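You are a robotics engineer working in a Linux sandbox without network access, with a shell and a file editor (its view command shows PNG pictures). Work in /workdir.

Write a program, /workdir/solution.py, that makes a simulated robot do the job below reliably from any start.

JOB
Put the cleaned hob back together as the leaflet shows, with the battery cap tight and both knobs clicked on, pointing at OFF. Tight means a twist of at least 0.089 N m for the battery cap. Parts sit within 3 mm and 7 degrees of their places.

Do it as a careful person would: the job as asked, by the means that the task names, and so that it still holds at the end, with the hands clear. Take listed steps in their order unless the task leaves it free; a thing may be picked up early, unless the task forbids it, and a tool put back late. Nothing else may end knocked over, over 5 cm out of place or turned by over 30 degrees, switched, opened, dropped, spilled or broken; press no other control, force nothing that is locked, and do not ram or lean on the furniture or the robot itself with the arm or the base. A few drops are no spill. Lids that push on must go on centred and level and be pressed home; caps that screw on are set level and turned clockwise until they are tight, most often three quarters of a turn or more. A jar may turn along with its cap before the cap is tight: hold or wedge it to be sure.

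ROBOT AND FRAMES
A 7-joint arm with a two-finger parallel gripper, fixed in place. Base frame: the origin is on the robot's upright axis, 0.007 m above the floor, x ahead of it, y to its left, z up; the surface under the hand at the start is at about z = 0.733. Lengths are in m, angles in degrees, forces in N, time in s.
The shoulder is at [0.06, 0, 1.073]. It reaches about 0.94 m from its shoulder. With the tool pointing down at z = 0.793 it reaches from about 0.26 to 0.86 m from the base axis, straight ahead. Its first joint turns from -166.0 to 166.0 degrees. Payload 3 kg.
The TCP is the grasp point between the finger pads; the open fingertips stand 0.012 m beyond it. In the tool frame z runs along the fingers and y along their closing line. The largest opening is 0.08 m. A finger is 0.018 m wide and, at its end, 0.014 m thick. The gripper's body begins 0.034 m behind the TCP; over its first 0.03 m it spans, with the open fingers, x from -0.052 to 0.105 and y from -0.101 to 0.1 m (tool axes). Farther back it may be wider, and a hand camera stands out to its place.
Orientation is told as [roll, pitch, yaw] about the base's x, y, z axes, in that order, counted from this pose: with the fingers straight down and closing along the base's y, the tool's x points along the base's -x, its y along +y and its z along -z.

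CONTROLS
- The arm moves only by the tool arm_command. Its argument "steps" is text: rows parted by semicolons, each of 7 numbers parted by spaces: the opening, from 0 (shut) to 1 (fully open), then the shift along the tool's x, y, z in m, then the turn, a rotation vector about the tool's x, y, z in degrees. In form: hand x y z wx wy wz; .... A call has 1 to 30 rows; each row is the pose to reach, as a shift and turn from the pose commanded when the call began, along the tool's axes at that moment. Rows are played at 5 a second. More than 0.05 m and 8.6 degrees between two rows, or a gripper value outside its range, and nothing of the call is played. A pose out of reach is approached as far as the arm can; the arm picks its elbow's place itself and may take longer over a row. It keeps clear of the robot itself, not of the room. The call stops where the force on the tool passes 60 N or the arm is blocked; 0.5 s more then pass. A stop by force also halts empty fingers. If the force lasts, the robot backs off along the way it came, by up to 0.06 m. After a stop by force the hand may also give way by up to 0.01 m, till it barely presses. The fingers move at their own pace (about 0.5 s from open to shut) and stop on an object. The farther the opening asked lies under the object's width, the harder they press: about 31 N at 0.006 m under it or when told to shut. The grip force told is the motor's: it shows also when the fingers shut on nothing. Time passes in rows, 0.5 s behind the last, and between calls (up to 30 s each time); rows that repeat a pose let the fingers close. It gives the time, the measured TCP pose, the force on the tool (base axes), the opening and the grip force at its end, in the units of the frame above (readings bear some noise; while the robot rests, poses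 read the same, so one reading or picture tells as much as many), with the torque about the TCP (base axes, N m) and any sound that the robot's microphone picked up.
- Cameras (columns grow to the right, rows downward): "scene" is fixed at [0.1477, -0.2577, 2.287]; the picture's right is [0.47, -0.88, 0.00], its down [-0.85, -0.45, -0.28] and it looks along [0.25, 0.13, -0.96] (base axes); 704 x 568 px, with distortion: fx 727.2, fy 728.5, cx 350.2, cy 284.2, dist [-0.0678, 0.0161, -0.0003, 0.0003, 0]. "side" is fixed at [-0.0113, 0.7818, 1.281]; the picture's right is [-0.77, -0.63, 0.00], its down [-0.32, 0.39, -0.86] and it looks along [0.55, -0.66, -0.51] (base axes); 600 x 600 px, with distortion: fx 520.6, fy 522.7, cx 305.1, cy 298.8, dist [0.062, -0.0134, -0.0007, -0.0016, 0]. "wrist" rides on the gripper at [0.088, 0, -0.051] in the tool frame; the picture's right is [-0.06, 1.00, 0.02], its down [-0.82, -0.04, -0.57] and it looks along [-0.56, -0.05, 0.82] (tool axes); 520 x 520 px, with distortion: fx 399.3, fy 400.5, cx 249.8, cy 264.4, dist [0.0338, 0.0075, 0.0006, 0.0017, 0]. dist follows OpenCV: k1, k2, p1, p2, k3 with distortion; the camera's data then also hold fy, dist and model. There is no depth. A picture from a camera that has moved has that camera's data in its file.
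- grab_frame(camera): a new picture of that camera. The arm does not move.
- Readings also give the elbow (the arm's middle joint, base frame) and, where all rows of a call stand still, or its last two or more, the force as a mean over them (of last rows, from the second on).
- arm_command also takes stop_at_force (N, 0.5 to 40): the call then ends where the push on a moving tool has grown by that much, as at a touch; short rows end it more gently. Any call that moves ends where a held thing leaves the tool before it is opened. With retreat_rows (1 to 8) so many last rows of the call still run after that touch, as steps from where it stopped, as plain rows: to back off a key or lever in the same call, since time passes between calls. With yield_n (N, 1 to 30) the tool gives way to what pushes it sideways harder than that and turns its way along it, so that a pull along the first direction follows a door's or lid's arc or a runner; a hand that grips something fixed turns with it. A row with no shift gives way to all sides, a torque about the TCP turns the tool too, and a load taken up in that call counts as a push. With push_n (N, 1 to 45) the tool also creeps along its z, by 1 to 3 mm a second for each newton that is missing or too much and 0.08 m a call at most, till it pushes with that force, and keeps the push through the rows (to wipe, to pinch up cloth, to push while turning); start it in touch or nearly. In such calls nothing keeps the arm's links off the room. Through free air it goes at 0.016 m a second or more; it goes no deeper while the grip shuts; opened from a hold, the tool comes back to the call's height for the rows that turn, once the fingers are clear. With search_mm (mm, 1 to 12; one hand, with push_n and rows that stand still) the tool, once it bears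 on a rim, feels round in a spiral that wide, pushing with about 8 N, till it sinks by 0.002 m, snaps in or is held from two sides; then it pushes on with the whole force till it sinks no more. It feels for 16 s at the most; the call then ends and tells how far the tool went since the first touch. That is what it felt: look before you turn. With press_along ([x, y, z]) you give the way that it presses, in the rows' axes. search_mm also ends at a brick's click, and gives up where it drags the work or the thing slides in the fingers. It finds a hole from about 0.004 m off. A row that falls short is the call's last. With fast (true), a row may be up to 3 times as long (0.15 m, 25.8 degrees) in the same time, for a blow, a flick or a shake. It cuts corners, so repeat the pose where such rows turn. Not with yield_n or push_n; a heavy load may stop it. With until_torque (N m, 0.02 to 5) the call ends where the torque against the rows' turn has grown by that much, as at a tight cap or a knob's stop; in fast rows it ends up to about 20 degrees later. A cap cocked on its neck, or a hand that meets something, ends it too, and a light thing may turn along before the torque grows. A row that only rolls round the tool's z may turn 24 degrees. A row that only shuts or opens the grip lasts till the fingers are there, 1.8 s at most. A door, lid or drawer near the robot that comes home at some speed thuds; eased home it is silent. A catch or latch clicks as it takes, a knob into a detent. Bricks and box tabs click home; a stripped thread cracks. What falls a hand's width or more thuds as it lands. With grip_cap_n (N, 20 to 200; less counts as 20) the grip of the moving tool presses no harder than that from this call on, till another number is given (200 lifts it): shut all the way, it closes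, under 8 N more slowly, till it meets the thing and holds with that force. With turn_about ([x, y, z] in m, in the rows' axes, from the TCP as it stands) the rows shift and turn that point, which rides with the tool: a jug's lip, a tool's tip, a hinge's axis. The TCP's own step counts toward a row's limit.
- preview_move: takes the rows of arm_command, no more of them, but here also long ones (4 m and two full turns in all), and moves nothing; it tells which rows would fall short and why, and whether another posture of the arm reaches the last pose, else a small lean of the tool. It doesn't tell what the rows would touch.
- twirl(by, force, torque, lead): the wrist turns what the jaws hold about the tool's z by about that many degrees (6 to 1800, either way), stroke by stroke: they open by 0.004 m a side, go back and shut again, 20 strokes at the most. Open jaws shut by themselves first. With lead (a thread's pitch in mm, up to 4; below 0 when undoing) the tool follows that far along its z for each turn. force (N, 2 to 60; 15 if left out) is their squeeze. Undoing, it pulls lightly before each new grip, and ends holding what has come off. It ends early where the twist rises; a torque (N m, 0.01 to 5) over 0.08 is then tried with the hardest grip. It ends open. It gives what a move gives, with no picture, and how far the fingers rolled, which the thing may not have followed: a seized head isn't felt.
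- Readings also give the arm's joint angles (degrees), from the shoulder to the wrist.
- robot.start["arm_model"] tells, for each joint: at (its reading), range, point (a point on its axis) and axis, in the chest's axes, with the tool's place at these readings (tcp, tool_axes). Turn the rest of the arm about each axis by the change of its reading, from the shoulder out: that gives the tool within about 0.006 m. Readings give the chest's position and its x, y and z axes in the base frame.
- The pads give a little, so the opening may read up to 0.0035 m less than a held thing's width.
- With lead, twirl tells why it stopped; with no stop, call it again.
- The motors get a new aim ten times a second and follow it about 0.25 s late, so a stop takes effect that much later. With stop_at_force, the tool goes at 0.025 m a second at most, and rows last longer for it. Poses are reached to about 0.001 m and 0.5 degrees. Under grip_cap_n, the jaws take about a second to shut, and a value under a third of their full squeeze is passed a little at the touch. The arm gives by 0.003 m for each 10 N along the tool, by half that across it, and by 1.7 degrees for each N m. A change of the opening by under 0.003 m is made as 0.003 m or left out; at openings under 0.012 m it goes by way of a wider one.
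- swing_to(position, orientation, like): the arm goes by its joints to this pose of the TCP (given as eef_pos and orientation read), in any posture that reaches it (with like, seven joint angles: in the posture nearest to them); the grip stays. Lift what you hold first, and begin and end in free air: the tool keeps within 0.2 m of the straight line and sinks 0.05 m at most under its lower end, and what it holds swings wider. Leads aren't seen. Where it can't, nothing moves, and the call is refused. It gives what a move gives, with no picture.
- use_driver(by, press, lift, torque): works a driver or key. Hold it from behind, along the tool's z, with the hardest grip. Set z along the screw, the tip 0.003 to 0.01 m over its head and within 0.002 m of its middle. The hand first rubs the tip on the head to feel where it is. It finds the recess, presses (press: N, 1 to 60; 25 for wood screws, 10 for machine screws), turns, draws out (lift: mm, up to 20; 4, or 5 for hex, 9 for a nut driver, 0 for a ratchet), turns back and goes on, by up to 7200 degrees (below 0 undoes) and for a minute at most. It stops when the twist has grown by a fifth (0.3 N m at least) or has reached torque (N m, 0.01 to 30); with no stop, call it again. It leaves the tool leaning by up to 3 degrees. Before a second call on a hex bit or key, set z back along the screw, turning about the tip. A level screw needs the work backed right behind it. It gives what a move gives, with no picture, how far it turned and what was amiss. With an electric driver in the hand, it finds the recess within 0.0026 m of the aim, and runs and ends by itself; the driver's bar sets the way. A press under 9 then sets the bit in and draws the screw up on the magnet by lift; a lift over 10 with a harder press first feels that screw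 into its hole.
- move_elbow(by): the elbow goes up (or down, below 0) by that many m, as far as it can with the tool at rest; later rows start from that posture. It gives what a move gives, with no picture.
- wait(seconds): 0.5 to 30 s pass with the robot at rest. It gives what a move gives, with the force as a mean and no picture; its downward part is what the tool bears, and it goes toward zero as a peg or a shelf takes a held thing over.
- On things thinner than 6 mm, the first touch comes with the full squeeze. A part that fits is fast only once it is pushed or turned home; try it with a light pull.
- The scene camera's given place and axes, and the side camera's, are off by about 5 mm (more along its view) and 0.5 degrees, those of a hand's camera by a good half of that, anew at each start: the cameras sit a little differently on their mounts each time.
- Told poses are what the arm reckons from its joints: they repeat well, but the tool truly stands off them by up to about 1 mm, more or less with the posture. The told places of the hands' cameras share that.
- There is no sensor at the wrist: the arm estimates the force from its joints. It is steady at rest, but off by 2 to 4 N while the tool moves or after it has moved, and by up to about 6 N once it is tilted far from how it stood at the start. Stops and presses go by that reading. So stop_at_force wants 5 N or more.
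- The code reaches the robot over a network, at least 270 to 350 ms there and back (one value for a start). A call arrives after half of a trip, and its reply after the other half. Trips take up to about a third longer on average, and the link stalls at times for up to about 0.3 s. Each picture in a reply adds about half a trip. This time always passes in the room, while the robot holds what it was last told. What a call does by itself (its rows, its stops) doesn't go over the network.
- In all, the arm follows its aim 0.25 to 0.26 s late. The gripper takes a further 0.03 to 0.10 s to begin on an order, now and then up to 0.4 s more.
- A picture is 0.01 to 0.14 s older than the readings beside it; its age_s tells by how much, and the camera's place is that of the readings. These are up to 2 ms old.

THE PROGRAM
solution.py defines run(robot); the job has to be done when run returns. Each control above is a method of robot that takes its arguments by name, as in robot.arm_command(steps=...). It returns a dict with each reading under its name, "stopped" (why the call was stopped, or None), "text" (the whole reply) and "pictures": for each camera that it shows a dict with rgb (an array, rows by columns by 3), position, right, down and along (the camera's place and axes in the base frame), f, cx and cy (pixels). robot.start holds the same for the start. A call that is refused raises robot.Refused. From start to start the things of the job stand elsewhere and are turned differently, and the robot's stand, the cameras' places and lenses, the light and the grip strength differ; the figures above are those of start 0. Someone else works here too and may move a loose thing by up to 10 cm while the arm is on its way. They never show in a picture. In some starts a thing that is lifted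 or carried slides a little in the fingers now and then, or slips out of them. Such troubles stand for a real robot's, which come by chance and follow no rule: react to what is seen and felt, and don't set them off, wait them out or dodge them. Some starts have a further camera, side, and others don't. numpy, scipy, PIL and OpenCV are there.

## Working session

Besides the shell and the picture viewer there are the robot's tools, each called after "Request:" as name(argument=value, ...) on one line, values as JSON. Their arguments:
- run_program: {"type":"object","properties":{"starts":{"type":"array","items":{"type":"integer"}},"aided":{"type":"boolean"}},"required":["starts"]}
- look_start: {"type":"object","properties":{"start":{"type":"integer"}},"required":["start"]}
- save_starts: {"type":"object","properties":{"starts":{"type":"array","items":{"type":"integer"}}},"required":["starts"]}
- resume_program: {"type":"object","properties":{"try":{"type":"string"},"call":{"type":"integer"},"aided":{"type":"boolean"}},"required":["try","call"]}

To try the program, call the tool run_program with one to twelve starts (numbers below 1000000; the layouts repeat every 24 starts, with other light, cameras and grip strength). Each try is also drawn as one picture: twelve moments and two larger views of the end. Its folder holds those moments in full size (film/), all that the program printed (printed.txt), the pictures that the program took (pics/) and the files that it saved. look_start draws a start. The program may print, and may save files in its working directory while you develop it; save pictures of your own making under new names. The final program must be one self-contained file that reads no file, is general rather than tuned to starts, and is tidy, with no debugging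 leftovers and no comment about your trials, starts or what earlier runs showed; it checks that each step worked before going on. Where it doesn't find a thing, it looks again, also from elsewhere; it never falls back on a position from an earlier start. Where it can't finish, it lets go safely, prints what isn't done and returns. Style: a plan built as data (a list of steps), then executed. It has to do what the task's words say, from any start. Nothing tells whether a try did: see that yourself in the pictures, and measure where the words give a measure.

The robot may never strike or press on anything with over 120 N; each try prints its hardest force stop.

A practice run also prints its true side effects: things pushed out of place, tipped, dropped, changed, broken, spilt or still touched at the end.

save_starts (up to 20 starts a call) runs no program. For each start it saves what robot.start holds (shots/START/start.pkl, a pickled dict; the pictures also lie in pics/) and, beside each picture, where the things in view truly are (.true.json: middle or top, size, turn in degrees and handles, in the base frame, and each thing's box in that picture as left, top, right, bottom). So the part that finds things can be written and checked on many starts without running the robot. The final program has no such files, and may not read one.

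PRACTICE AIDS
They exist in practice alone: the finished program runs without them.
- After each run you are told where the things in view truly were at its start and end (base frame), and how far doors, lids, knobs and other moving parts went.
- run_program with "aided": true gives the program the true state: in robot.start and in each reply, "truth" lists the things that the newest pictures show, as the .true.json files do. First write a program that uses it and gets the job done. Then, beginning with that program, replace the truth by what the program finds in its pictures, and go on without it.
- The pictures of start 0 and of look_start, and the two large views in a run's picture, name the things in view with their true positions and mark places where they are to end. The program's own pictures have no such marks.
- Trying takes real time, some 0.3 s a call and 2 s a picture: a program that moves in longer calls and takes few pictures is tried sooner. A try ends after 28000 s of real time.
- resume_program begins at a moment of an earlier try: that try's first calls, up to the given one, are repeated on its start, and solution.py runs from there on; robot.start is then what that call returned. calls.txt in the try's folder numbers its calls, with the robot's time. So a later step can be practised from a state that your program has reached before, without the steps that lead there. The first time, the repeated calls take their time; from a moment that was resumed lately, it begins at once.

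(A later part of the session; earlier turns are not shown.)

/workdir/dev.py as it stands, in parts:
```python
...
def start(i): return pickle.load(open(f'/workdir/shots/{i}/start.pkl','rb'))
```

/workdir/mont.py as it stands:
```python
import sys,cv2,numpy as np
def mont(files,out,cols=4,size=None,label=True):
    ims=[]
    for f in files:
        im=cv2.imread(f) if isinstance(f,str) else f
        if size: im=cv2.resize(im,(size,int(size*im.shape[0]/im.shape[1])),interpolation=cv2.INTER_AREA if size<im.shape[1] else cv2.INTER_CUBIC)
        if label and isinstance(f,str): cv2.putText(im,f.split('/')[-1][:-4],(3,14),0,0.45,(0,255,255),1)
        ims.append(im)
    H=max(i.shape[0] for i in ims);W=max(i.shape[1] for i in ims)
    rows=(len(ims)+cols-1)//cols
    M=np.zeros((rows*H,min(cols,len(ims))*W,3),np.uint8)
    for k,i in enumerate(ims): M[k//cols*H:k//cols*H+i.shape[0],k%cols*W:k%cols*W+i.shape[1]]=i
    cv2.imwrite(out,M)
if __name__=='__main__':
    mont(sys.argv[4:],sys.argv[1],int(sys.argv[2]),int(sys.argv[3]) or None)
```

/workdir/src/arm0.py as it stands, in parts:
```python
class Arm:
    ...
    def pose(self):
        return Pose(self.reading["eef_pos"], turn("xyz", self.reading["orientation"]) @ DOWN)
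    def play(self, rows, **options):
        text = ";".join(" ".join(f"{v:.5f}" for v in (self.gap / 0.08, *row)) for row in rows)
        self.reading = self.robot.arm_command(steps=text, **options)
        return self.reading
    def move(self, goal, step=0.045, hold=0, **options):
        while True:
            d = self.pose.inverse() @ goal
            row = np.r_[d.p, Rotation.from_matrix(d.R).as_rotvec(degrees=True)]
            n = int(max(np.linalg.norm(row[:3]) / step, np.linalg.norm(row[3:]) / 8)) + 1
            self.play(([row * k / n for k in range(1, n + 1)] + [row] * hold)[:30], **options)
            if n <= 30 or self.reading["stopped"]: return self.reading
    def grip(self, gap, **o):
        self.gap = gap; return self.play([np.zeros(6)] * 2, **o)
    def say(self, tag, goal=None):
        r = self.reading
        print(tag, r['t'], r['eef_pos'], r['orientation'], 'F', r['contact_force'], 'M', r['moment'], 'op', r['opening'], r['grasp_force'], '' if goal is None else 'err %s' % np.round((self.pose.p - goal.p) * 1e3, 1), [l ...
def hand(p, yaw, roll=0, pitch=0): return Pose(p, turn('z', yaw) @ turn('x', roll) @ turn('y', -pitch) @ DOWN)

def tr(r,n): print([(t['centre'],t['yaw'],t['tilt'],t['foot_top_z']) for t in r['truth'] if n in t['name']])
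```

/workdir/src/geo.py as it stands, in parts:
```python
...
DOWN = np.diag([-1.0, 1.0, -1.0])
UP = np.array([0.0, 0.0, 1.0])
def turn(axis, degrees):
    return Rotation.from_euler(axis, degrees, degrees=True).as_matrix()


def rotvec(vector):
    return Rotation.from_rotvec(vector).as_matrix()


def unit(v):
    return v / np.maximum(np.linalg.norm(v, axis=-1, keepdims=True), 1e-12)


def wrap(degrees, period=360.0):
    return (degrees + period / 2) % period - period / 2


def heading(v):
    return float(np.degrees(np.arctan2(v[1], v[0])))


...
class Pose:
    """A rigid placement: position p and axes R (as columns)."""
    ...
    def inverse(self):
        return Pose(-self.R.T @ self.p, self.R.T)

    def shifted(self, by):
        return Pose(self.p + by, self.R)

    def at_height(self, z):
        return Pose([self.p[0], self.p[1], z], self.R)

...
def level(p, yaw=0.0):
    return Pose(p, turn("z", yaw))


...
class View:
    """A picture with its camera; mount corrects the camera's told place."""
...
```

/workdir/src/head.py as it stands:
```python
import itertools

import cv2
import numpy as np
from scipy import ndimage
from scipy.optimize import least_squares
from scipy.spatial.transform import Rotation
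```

View /workdir/v/m.png

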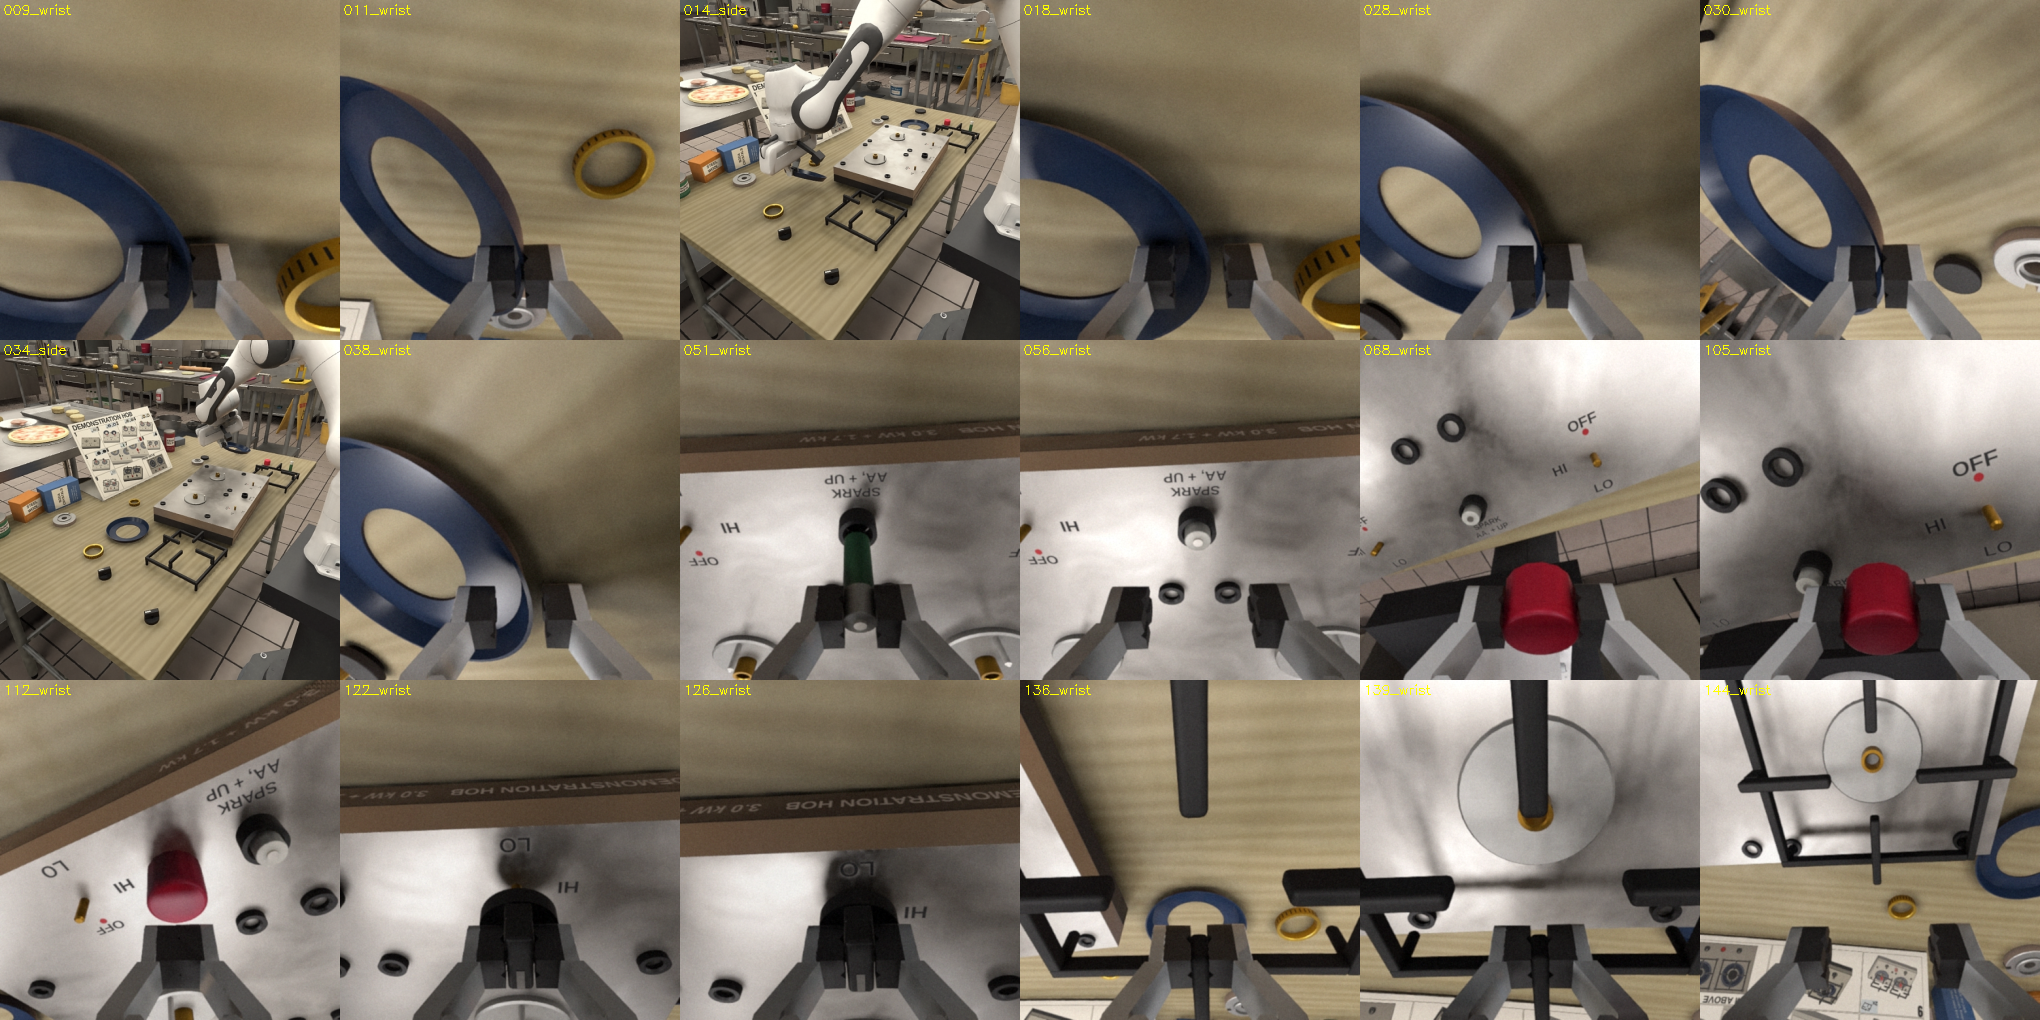

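```bash
cd /workdir
cat src/head.py src/geo.py src/arm0.py > solution.py; cat >> solution.py <<'E'
def run(robot):
    a = Arm(robot); s=.943e-3; Z=.7331
    H=level([.4661,-.0419,.799],-79.95)
    W=lambda:robot.grab_frame(camera='wrist')
    def pick(g,gap):
        a.move(a.pose.at_height(.92)); a.gap=gap; a.move(g.at_height(.92)); a.move(g.shifted(UP*.03)); a.move(g,step=.01,stop_at_force=8); a.grip(0); a.move(g.at_height(.92),step=.02)
    def over(g): a.move(g.at_height(.92)); a.move(g,step=.02); a.say('over',g)
    pick(hand([.3756,-.5299,Z+48*s],-100),.04)
    g=hand(H(np.array([0,-108,12+48+5])*s),10); over(g)
    a.move(g.shifted(-UP*.036),step=.004,stop_at_force=6); a.grip(.04); a.say('open'); a.move(g)
    pick(hand([.4895,-.5367,Z+.019],-10),.06)
    g=hand(H(np.array([0,-108,12+8])*s+UP*.019),150); over(g); tr(W(),'battery cap')
    a.move(g.shifted(-UP*.02),step=.0015,stop_at_force=6); a.say('cap'); tr(W(),'battery cap')
    for k in range(4):
        a.play([[0,0,0,0,0,10*j] for j in range(1,7)],push_n=5,until_torque=.15); a.say('turn')
    tr(W(),'battery cap')
    a.reading=robot.twirl(by=720,force=20,torque=.15,lead=2.5); a.say('twirl'); tr(W(),'battery cap')
    a.grip(0); a.say('regrip')
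    for k in range(3):
        a.play([[0,0,0,0,0,.5*j] for j in range(1,7)],until_torque=.15); a.say('turn')
    a.grip(.05);tr(W(),'battery cap')
    a.move(a.pose.at_height(.92)); a.move(hand([.4,.1,.92],40))
    pick(hand([.4940,.4504,Z+.023],-23.4+90),.04)
    g=hand(H(np.array([-105,-108,14+4])*s+UP*.023),10); over(g)
    a.move(g.shifted(-UP*.02),step=.0015,stop_at_force=6); a.say('knob'); tr(W(),'knob')
    for f in (10,20,30,42):
        a.play([[0]*6]*10,push_n=f); a.say('push'); tr(a.reading,'knob')
    a.move(a.pose.shifted(UP*.003),step=.001); a.say('pull')
    for k in range(3): a.play([[0,0,-.001,0,0,0]]*2); a.say('pull')
    a.grip(.04);tr(W(),'knob')
E
```

```text
(no output)
```

Request:
run_program(starts=[0], aided=true)

```text
start 0: the program ran to its end; ended at 153 s after 57 calls; force stops 1, the hardest at 95 N; side effects: the hand isn't clear of hob knob small; picture: runs/009_start0/film.png
truly, at the start (base frame, m): demonstration hob middle [0.466, -0.042, 0.779], turned -80.0 degrees; wide-holed drip bowl middle [0.595, 0.273, 0.74], turned -55.0 degrees; large burner head middle [0.803, 0.366, 0.742], turned 24.0 degrees; large flame ring middle [0.594, 0.41, 0.739], turned 96.0 degrees; large burner cap middle [0.667, -0.604, 0.74], turned 71.0 degrees; pan support middle [0.364, 0.266, 0.761], turned -87.0 degrees; narrow-holed drip bowl middle [0.594, -0.41, 0.74], turned -70.0 degrees; small burner head middle [0.758, -0.34, 0.742], turned 58.0 degrees; small flame ring middle [0.708, 0.136, 0.739], turned 131.0 degrees; small burner cap middle [0.761, -0.406, 0.74], turned -43.0 degrees; pan support middle [0.392, -0.379, 0.761], turned -87.0 degrees; spark battery middle [0.375, -0.53, 0.757], turned 95.0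 degrees; gas knob middle [0.308, 0.47, 0.746], turned -35.0 degrees; gas knob middle [0.495, 0.45, 0.746], turned -23.0 degrees; battery cap middle [0.489, -0.537, 0.745], turned 7.0 degrees
truly, at the end (base frame, m): demonstration hob middle [0.467, -0.042, 0.779], turned -80.0 degrees; wide-holed drip bowl middle [0.595, 0.273, 0.74], turned -55.0 degrees; large burner head middle [0.803, 0.366, 0.742], turned 24.0 degrees; large flame ring middle [0.594, 0.41, 0.739], turned 96.0 degrees; large burner cap middle [0.667, -0.604, 0.74], turned 71.0 degrees; pan support middle [0.364, 0.266, 0.761], turned -87.0 degrees; narrow-holed drip bowl middle [0.594, -0.41, 0.74], turned -70.0 degrees; small burner head middle [0.758, -0.34, 0.742], turned 58.0 degrees; small flame ring middle [0.708, 0.136, 0.739], turned 131.0 degrees; small burner cap middle [0.761, -0.406, 0.74], turned -43.0 degrees; pan support middle [0.392, -0.379, 0.761], turned -87.0 degrees; spark battery middle [0.366, -0.06, 0.795], turned -151.0 degrees; gas knob middle [0.308, 0.47, 0.746], turned -35.0 degrees; gas knob middle [0.35, 0.038, 0.815], turned -80.0 degrees; battery cap middle [0.367, -0.06, 0.812], turned -161.0 degrees

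[([0.366, -0.06, 0.812], -161.0, 0, [0.801, 0.824])]
over 130.5 [0.3484, 0.038, 0.8386] [-0.1, 0.0, 10.1] F [-1.6, 0.0, 0.6] M [-0.11, -0.31, 0.0] op 0.0111 31.2 err [-0.1  0.2 -0.4] []
knob 133.8 [0.3489, 0.038, 0.8248] [-0.1, 0.1, 10.0] F [0.1, -1.0, 0.7] M [-0.03, 0.1, -0.01] op 0.0111 31.0  ["stopped in row 12: the force on the tool changed by as much as was asked; the commanded pose now lies on the row's line, as far along as the tool got"]
[([0.308, 0.47, 0.746], -35.0, 0, [0.733, 0.758]), ([0.349, 0.038, 0.815], -80.0, 0, [0.802, 0.827])]
push 137.2 [0.3492, 0.0379, 0.8247] [-0.1, 0.0, 10.1] F [-3.1, -1.2, 10.2] M [-0.08, 0.1, -0.01] op 0.0111 31.2  ['mean force: [-3.01, -1.11, 10.0]']
[([0.308, 0.47, 0.746], -35.0, 0, [0.733, 0.758]), ([0.349, 0.038, 0.815], -80.0, 0, [0.802, 0.827])]
push 140.2 [0.3496, 0.0379, 0.8226] [-0.1, 0.0, 10.1] F [-6.5, -0.6, 20.5] M [-0.04, 0.06, -0.01] op 0.0114 31.4  ['mean force: [-6.3, -0.71, 19.26]']
[([0.308, 0.47, 0.746], -35.0, 0, [0.733, 0.758]), ([0.349, 0.038, 0.814], -80.0, 0, [0.802, 0.827])]
push 143.0 [0.3496, 0.0379, 0.8212] [0.0, 0.1, 10.1] F [-23.5, -3.1, 54.1] M [-0.16, 0.04, -0.18] op 0.0114 31.2  ['mean force: [-13.81, -0.53, 33.39]', 'heard: snap']
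[([0.308, 0.47, 0.746], -35.0, 0, [0.733, 0.758]), ([0.348, 0.038, 0.813], -80.0, 0, [0.801, 0.826])]
push 144.8 [0.3515, 0.0387, 0.8213] [-0.1, 0.2, 10.2] F [-3.0, 5.1, 4.9] M [0.02, -0.05, -0.16] op 0.0114 30.9  ['mean force: [-17.02, 4.12, 34.45]', 'stops so far: 1, the hardest at 95 N', 'stopped in row 3: the force on the tool passed its limit at 95 N (the readings are from after the stop); the commanded pose is now the measured one']
[([0.308, 0.47, 0.746], -35.0, 0, [0.733, 0.758]), ([0.35, 0.038, 0.813], -80.0, 0, [0.801, 0.826])]
pull 146.6 [0.3516, 0.0382, 0.8242] [0.0, 0.3, 10.2] F [-2.9, 1.0, -0.6] M [-0.04, -0.06, -0.04] op 0.0114 31.4  ['heard: pop', 'stops so far: 1, the hardest at 95 N']
pull 147.8 [0.3517, 0.0384, 0.8249] [-0.1, 0.2, 10.2] F [-0.6, 0.8, 0.1] M [-0.05, -0.11, 0.01] op 0.0114 31.4  ['stops so far: 1, the hardest at 95 N']
pull 149.1 [0.3516, 0.0383, 0.8258] [-0.1, 0.2, 10.1] F [-0.2, -0.1, -0.2] M [0.09, -0.06, -0.05] op 0.0114 30.9  ['stops so far: 1, the hardest at 95 N']
pull 150.5 [0.3515, 0.0382, 0.8269] [-0.1, 0.2, 10.2] F [0.4, -0.4, -0.5] M [0.14, 0.04, -0.04] op 0.0114 30.9  ['stops so far: 1, the hardest at 95 N']
[([0.308, 0.47, 0.746], -35.0, 0, [0.733, 0.758]), ([0.35, 0.038, 0.815], -80.0, 0, [0.802, 0.827])]
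```

```bash
cd /workdir; R=$(ls -d runs/* | tail -1); cut -c1-400 $R/printed.txt | head -20
```

```text
over 18.4 [0.367, -0.0598, 0.8596] [-0.3, -0.1, 9.8] F [0.0, -1.0, 0.6] M [0.04, -0.02, -0.08] op 0.012 30.7 err [ 1.2 -0.1 -0.7] []
open 22.6 [0.3653, -0.0605, 0.8244] [0.0, 0.4, 10.3] F [0.2, -1.3, 0.8] M [0.03, -0.06, 0.03] op 0.0399 0.1  ['mean force: [0.42, -0.89, 1.14]']
over 43.0 [0.3658, -0.0607, 0.837] [0.1, 0.1, 149.9] F [-0.5, 0.8, 0.7] M [-0.16, -0.04, -0.14] op 0.0273 31.2 err [-0.  -1.   0.1] []
[([0.365, -0.06, 0.829], 167.0, 0, [0.817, 0.84])]
cap 46.5 [0.3662, -0.0599, 0.8245] [0.1, 0.1, 149.9] F [0.6, -0.3, 1.2] M [-0.09, -0.05, -0.06] op 0.027 30.8  ["stopped in row 10: the force on the tool changed by as much as was asked; the commanded pose now lies on the row's line, as far along as the tool got"]
[([0.366, -0.06, 0.816], 166.0, 0, [0.805, 0.827])]
turn 49.2 [0.366, -0.0601, 0.8242] [0.0, -0.2, 90.2] F [-0.8, 0.3, 4.7] M [-0.12, -0.2, -0.04] op 0.027 30.8  []
turn 51.3 [0.3656, -0.0598, 0.8237] [0.0, -0.1, 30.0] F [-1.6, -1.7, 5.2] M [0.19, -0.02, -0.02] op 0.027 30.5  []
turn 53.4 [0.3656, -0.0596, 0.8234] [0.0, 0.1, -30.0] F [-0.6, 0.0, 3.6] M [0.09, -0.03, -0.02] op 0.027 31.3  []
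turn 55.9 [0.3659, -0.0595, 0.8233] [0.0, 0.0, -89.9] F [-0.6, 0.3, 5.4] M [-0.1, 0.02, -0.01] op 0.027 30.8  []
[([0.366, -0.06, 0.815], -75.0, 0, [0.803, 0.826])]
twirl 101.2 [0.3662, -0.0595, 0.8214] [0.1, 0.1, 52.3] F [-1.3, 0.1, -0.8] M [-0.08, -0.19, 0.01] op 0.0429 0.0  ['mean force: [-1.21, 0.1, -0.82]', 'fingers rolled: 434.0', 'strokes: 5', 'stopped: the twist at the wrist rose to the torque asked for']
[([0.366, -0.06, 0.812], -160.0, 0, [0.801, 0.824])]
regrip 103.2 [0.3662, -0.0594, 0.8214] [0.1, 0.1, 52.3] F [-1.1, 0.2, -0.8] M [-0.09, -0.19, 0.01] op 0.0276 30.8  ['mean force: [-1.23, 0.16, -0.7]']
turn 105.1 [0.3662, -0.0594, 0.8214] [0.1, 0.1, 51.3] F [-1.2, -0.3, -1.4] M [0.0, -0.17, 0.06] op 0.0276 30.8  ['stopped in row 4: the torque grew by the amount asked; the commanded pose is now the measured one']
turn 106.4 [0.3663, -0.0594, 0.8214] [0.1, 0.1, 51.2] F [-0.8, 0.1, -1.1] M [-0.03, -0.15, -0.07] op 0.0276 31.5  ['stopped in row 3: the torque grew by the amount asked; the commanded pose is now the measured one']
turn 107.9 [0.3663, -0.0594, 0.8214] [0.1, 0.0, 50.9] F [-1.0, -1.1, -0.6] M [-0.05, -0.11, -0.02] op 0.0276 31.0  ['stopped in row 3: the torque grew by the amount asked; the commanded pose is now the measured one']
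[([0.366, -0.06, 0.812], -161.0, 0, [0.801, 0.824])]
over 130.5 [0.3484, 0.038, 0.8386] [-0.1, 0.0, 10.1] F [-1.6, 0.0, 0.6] M [-0.11, -0.31, 0.0] op 0.0111 31.2 err [-0.1  0.2 -0.4] []
knob 133.8 [0.3489, 0.038, 0.8248] [-0.1, 0.1, 10.0] F [0.1, -1.0, 0.7] M [-0.03, 0.1, -0.01] op 0.0111 31.0  ["stopped in row 12: the force on the tool changed by as much as was asked; the commanded pose now lies on the row's line, as far along as the tool got"]
```

```bash
cd /workdir
cat > src/arm.py <<'E'
# ---------------------------------------------------------------- the arm

SHOULDER = np.array([0.06, 0.0, 1.073])
STRETCH = 0.7194
FULL_GAP = 0.08
TWIST_MIDDLE = 45.0


def azimuth(p):
    return heading(np.asarray(p) - SHOULDER)


def around(angle, radius, z):
    return np.r_[SHOULDER[:2] + turn("z", angle)[:2, 0] * radius, z]


def facing(yaw, pitch=0.0, roll=0.0):
    """Tool axes; a pitch above 0 raises the camera's side of the hand."""
    return turn("z", yaw) @ turn("x", roll) @ turn("y", pitch) @ DOWN


def unfold(tool):
    """A tool pose as position, lean and yaw, with the yaw on the wrist's own branch."""
    axis = np.cross(-UP, tool.R[:, 2])
    lean = unit(axis) * np.arctan2(np.linalg.norm(axis), -tool.R[2, 2])
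    middle = azimuth(tool.p) + TWIST_MIDDLE
    yaw = middle + wrap(Pose(R=rotvec(-lean) @ tool.R @ DOWN).yaw - middle)
    return np.r_[tool.p, np.degrees(lean[:2]), yaw]


def fold(numbers):
    return Pose(numbers[:3], rotvec(np.radians([*numbers[3:5], 0])) @ facing(numbers[5]))


def twist(tool):
    return unfold(tool)[5] - azimuth(tool.p)


def slack(tool):
    """How much farther the arm could stretch at this tool pose."""
    z = tool.R[:, 2]
    to_flange = tool.p - 0.207 * z - SHOULDER
    return STRETCH - np.linalg.norm(to_flange - 0.088 * unit(to_flange - z * (to_flange @ z)))


class Arm:
    """Moves the tool through poses given in the base frame."""

    def __init__(self, robot):
        self.robot, self.reading, self.gap = robot, robot.start, FULL_GAP
        self.aim = self.pose

    @property
    def pose(self):
        return Pose(self.reading["eef_pos"], turn("xyz", self.reading["orientation"]) @ DOWN)

    @property
    def force(self):
        return np.array(self.reading["contact_force"])

    def told(self, words):
        return words in self.reading["text"]

    def play(self, poses, **options):
        """One call through the poses; tells whether it ran to its end."""
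        rows = []
        for pose in poses:
            change = self.aim.inverse() @ pose
            row = (self.gap / FULL_GAP, *change.p, *Rotation.from_matrix(change.R).as_rotvec(degrees=True))
            rows.append(" ".join(f"{value:.5f}" for value in row))
        self.reading = self.robot.arm_command(steps=";".join(rows), **options)
        if self.reading["stopped"] or self.told("out of reach"):
            self.aim = self.pose
            return False
        self.aim = poses[-1]
        miss = self.aim.inverse() @ self.pose
        if np.linalg.norm(miss.p) < 0.0015 and self.force[2] < 3:
            # The commanded pose is never told, so its estimate is drawn toward the readings.
            self.aim = self.aim @ Pose(0.3 * miss.p, rotvec(0.3 * Rotation.from_matrix(miss.R).as_rotvec()))
        return True

    def move(self, *goals, step=0.04, **options):
        """Goes through the goals in straight lines; tells whether it arrived."""
        poses, here = [], unfold(self.aim)
        for goal in map(unfold, goals):
            way = goal - here
            n = int(max(np.linalg.norm(way[:3]) / step, (np.hypot(*way[3:5]) + abs(way[5])) / 7.5)) + 1
            poses += [fold(here + way * k / n) for k in range(1, n + 1)]
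            here = goal
        return all(self.play(poses[k:k + 22], **options) for k in range(0, len(poses), 22))

    def grip(self, gap):
        self.gap = float(np.clip(gap, 0, FULL_GAP))
        self.play([self.aim] * 2)
        return self.reading["opening"]
E
cat src/head.py src/geo.py src/arm.py > solution.py; cat >> solution.py <<'E'
def run(robot):
    a = Arm(robot)
    cam = a.pose.inverse() @ View(robot.start['pictures']['wrist']).told
    h=[t for t in robot.start['truth'] if 'demonstration' in t['name']][0]
    c=np.array([*h['centre'][:2],0.81])
    a.move(a.pose.at_height(1.1))
    stations=[(az,0.36,1.22,24) for az in np.linspace(-50,85,6)]+[(az,0.60,1.15,14) for az in np.linspace(85,-55,8)]
    for az,r,z,pitch in stations:
        R=facing(az,pitch); ok=a.move(Pose(around(az,r,z)-R@cam.p,R)); robot.grab_frame(camera='wrist')
        if not ok: print(az,r,a.reading['text'][-200:])
    a.move(Pose(c+UP*.27,facing(azimuth(c))))
    for tw,pitch,d in ((0,25,.28),(-80,12,.25),(0,-12,.24),(85,12,.25),(170,20,.25)):
        R=facing(azimuth(c)+tw,pitch); ok=a.move(Pose(c-R@cam([0,0,d]),R)); robot.grab_frame(camera='wrist')
        if not ok: print(tw,a.reading['text'][-200:])
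    print(cam.p, cam.R[:,2])
E
```

```text
(no output)
```

Request:
run_program(starts=[4,8,16,19], aided=true)

```text
start 4: the program ran to its end; ended at 65 s after 40 calls; force stops 0; side effects: none; picture: runs/010_start4/film.png
truly, at the start (base frame, m): demonstration hob middle [0.45, 0.089, 0.776], turned -88.0 degrees; wide-holed drip bowl middle [0.581, 0.46, 0.738], turned 78.0 degrees; large burner head middle [0.63, 0.629, 0.74], turned 9.0 degrees; large flame ring middle [0.741, 0.403, 0.737], turned 109.0 degrees; large burner cap middle [0.639, -0.061, 0.738], turned 68.0 degrees; pan support middle [0.385, 0.422, 0.759], turned -106.0 degrees; narrow-holed drip bowl middle [0.736, -0.226, 0.738], turned -96.0 degrees; small burner head middle [0.709, 0.583, 0.74], turned 122.0 degrees; small flame ring middle [0.65, 0.118, 0.737], turned -169.0 degrees; small burner cap middle [0.62, -0.32, 0.738], turned 168.0 degrees; pan support middle [0.441, -0.333, 0.759], turned -159.0 degrees; spark battery middle [0.482, -0.448, 0.755], turned 34.0 degrees; gas knob middle [0.376, 0.607, 0.743], turned -72.0 degrees; gas knob middle [0.675, -0.415, 0.743], turned 76.0 degrees; battery cap middle [0.488, 0.584, 0.742], turned 27.0 degrees
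truly, at the end (base frame, m): demonstration hob middle [0.45, 0.089, 0.776], turned -88.0 degrees; wide-holed drip bowl middle [0.581, 0.46, 0.738], turned 78.0 degrees; large burner head middle [0.63, 0.629, 0.74], turned 9.0 degrees; large flame ring middle [0.741, 0.403, 0.737], turned 109.0 degrees; large burner cap middle [0.639, -0.061, 0.738], turned 68.0 degrees; pan support middle [0.385, 0.422, 0.759], turned -106.0 degrees; narrow-holed drip bowl middle [0.736, -0.226, 0.738], turned -96.0 degrees; small burner head middle [0.709, 0.583, 0.74], turned 122.0 degrees; small flame ring middle [0.65, 0.118, 0.737], turned -169.0 degrees; small burner cap middle [0.62, -0.32, 0.738], turned 168.0 degrees; pan support middle [0.441, -0.333, 0.759], turned -159.0 degrees; spark battery middle [0.482, -0.448, 0.755], turned 34.0 degrees; gas knob middle [0.376, 0.607, 0.743], turned -72.0 degrees; gas knob middle [0.675, -0.415, 0.743], turned 76.0 degrees; battery cap middle [0.488, 0.584, 0.742], turned 27.0 degrees
[ 0.0869  0.0057 -0.0503] [-0.60496329 -0.04861107  0.79476813]

start 8: the program ran to its end; ended at 61 s after 40 calls; force stops 0; side effects: none; picture: runs/010_start8/film.png
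truly, at the start (base frame, m): demonstration hob middle [0.45, -0.033, 0.778], turned -101.0 degrees; wide-holed drip bowl middle [0.636, 0.307, 0.738], turned 156.0 degrees; large burner head middle [0.655, 0.002, 0.74], turned 27.0 degrees; large flame ring middle [0.86, 0.225, 0.737], turned 65.0 degrees; large burner cap middle [0.698, -0.164, 0.738], turned -88.0 degrees; pan support middle [0.425, 0.33, 0.76], turned 86.0 degrees; narrow-holed drip bowl middle [0.669, -0.486, 0.738], turned -88.0 degrees; small burner head middle [0.683, -0.339, 0.74], turned -180.0 degrees; small flame ring middle [0.697, 0.414, 0.737], turned 96.0 degrees; small burner cap middle [0.594, -0.639, 0.738], turned -78.0 degrees; pan support middle [0.355, -0.394, 0.76], turned -96.0 degrees; spark battery middle [0.292, -0.576, 0.756], turned -28.0 degrees; gas knob middle [0.362, -0.546, 0.744], turned 93.0 degrees; gas knob middle [0.618, 0.502, 0.744], turned -85.0 degrees; battery cap middle [0.493, 0.514, 0.743], turned -68.0 degrees
truly, at the end (base frame, m): demonstration hob middle [0.45, -0.033, 0.778], turned -101.0 degrees; wide-holed drip bowl middle [0.636, 0.307, 0.738], turned 156.0 degrees; large burner head middle [0.655, 0.002, 0.74], turned 27.0 degrees; large flame ring middle [0.86, 0.225, 0.737], turned 65.0 degrees; large burner cap middle [0.698, -0.164, 0.738], turned -88.0 degrees; pan support middle [0.425, 0.33, 0.76], turned 86.0 degrees; narrow-holed drip bowl middle [0.669, -0.486, 0.738], turned -88.0 degrees; small burner head middle [0.683, -0.339, 0.74], turned -180.0 degrees; small flame ring middle [0.697, 0.414, 0.737], turned 96.0 degrees; small burner cap middle [0.594, -0.639, 0.738], turned -78.0 degrees; pan support middle [0.355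, -0.394, 0.76], turned -96.0 degrees; spark battery middle [0.292, -0.576, 0.756], turned -28.0 degrees; gas knob middle [0.362, -0.546, 0.744], turned 93.0 degrees; gas knob middle [0.618, 0.502, 0.744], turned -85.0 degrees; battery cap middle [0.493, 0.514, 0.743], turned -68.0 degrees; hob leaflet middle [0.861, -0.056, 0.874], turned -94.0 degrees
[ 9.18e-02 -1.00e-04 -5.25e-02] [-0.56325548 -0.0176897   0.82609342]

start 16: the program ran to its end; ended at 63 s after 40 calls; force stops 0; side effects: none; picture: runs/010_start16/film.png
truly, at the start (base frame, m): demonstration hob middle [0.488, 0.022, 0.793], turned -100.0 degrees; wide-holed drip bowl middle [0.679, 0.377, 0.753], turned -87.0 degrees; large burner head middle [0.628, -0.434, 0.755], turned 6.0 degrees; large flame ring middle [0.753, 0.073, 0.752], turned -38.0 degrees; large burner cap middle [0.759, 0.541, 0.753], turned -2.0 degrees; pan support middle [0.48, 0.421, 0.774], turned -93.0 degrees; narrow-holed drip bowl middle [0.73, -0.253, 0.753], turned -76.0 degrees; small burner head middle [0.754, -0.507, 0.755], turned 94.0 degrees; small flame ring middle [0.729, -0.075, 0.752], turned -85.0 degrees; small burner cap middle [0.814, 0.231, 0.753], turned -92.0 degrees; pan support middle [0.436, -0.331, 0.774], turned -73.0 degrees; spark battery middle [0.393, -0.504, 0.77], turned 70.0 degrees; gas knob middle [0.506, 0.565, 0.758], turned -24.0 degrees; gas knob middle [0.607, 0.477, 0.758], turned -91.0 degrees; battery cap middle [0.554, -0.288, 0.758], turned -159.0 degrees
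truly, at the end (base frame, m): demonstration hob middle [0.488, 0.022, 0.793], turned -100.0 degrees; wide-holed drip bowl middle [0.679, 0.377, 0.753], turned -87.0 degrees; large burner head middle [0.628, -0.434, 0.755], turned 6.0 degrees; large flame ring middle [0.753, 0.073, 0.752], turned -38.0 degrees; large burner cap middle [0.759, 0.541, 0.753], turned -2.0 degrees; pan support middle [0.48, 0.421, 0.774], turned -93.0 degrees; narrow-holed drip bowl middle [0.73, -0.253, 0.753], turned -76.0 degrees; small burner head middle [0.754, -0.507, 0.755], turned 94.0 degrees; small flame ring middle [0.729, -0.075, 0.752], turned -85.0 degrees; small burner cap middle [0.814, 0.231, 0.753], turned -92.0 degrees; pan support middle [0.436, -0.331, 0.774], turned -73.0 degrees; spark battery middle [0.393, -0.504, 0.77], turned 70.0 degrees; gas knob middle [0.506, 0.565, 0.758], turned -24.0 degrees; gas knob middle [0.607, 0.477, 0.758], turned -91.0 degrees; battery cap middle [0.554, -0.288, 0.758], turned -159.0 degrees
[ 0.087  -0.0044 -0.0491] [-0.54686082  0.06255598  0.83488322]

start 19: the program ran to its end; ended at 65 s after 41 calls; force stops 0; side effects: none; picture: runs/010_start19/film.png
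truly, at the start (base frame, m): demonstration hob middle [0.342, 0.323, 0.783], turned -47.0 degrees; wide-holed drip bowl middle [0.4, 0.798, 0.743], turned -40.0 degrees; large burner head middle [0.497, 0.501, 0.746], turned -8.0 degrees; large flame ring middle [0.887, 0.155, 0.742], turned -166.0 degrees; large burner cap middle [0.248, 0.717, 0.744], turned -29.0 degrees; pan support middle [0.07, 0.53, 0.765], turned -57.0 degrees; narrow-holed drip bowl middle [0.64, 0.111, 0.743], turned -170.0 degrees; small burner head middle [0.827, 0.043, 0.746], turned -72.0 degrees; small flame ring middle [0.649, 0.357, 0.742], turned 170.0 degrees; small burner cap middle [0.578, 0.355, 0.744], turned -48.0 degrees; pan support middle [0.5, 0.002, 0.765], turned -52.0 degrees; spark battery middle [0.516, -0.143, 0.761], turned 65.0 degrees; gas knob middle [0.757, 0.019, 0.749], turned -144.0 degrees; gas knob middle [0.122, 0.715, 0.749], turned 176.0 degrees; battery cap middle [-0.03, 0.611, 0.748], turned 4.0 degrees; hob leaflet middle [0.668, 0.604, 0.862], turned -50.0 degrees
truly, at the end (base frame, m): demonstration hob middle [0.342, 0.323, 0.783], turned -47.0 degrees; wide-holed drip bowl middle [0.4, 0.798, 0.743], turned -40.0 degrees; large burner head middle [0.497, 0.501, 0.746], turned -8.0 degrees; large flame ring middle [0.887, 0.155, 0.742], turned -166.0 degrees; large burner cap middle [0.248, 0.717, 0.744], turned -29.0 degrees; pan support middle [0.07, 0.53, 0.765], turned -57.0 degrees; narrow-holed drip bowl middle [0.64, 0.111, 0.743], turned -170.0 degrees; small burner head middle [0.827, 0.043, 0.746], turned -72.0 degrees; small flame ring middle [0.649, 0.357, 0.742], turned 170.0 degrees; small burner cap middle [0.578, 0.355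, 0.744], turned -48.0 degrees; pan support middle [0.5, 0.002, 0.765], turned -52.0 degrees; spark battery middle [0.516, -0.143, 0.761], turned 65.0 degrees; gas knob middle [0.757, 0.019, 0.749], turned -144.0 degrees; gas knob middle [0.122, 0.715, 0.749], turned 176.0 degrees; battery cap middle [-0.03, 0.611, 0.748], turned 4.0 degrees
[ 0.0921  0.0027 -0.0485] [-0.57880317 -0.00335992  0.81546036]
```

```bash
cd /workdir; ls runs; python3 mont.py v/m.png 7 290 $(ls runs/*start8/pics/*wrist.png | tail -19) $(ls runs/*start16/pics/*wrist.png | tail -17 | head -9)
```

```text
003_start0
004_start0
005_start0
007_start0
008_start0
009_start0
010_start16
010_start19
010_start4
010_start8
```

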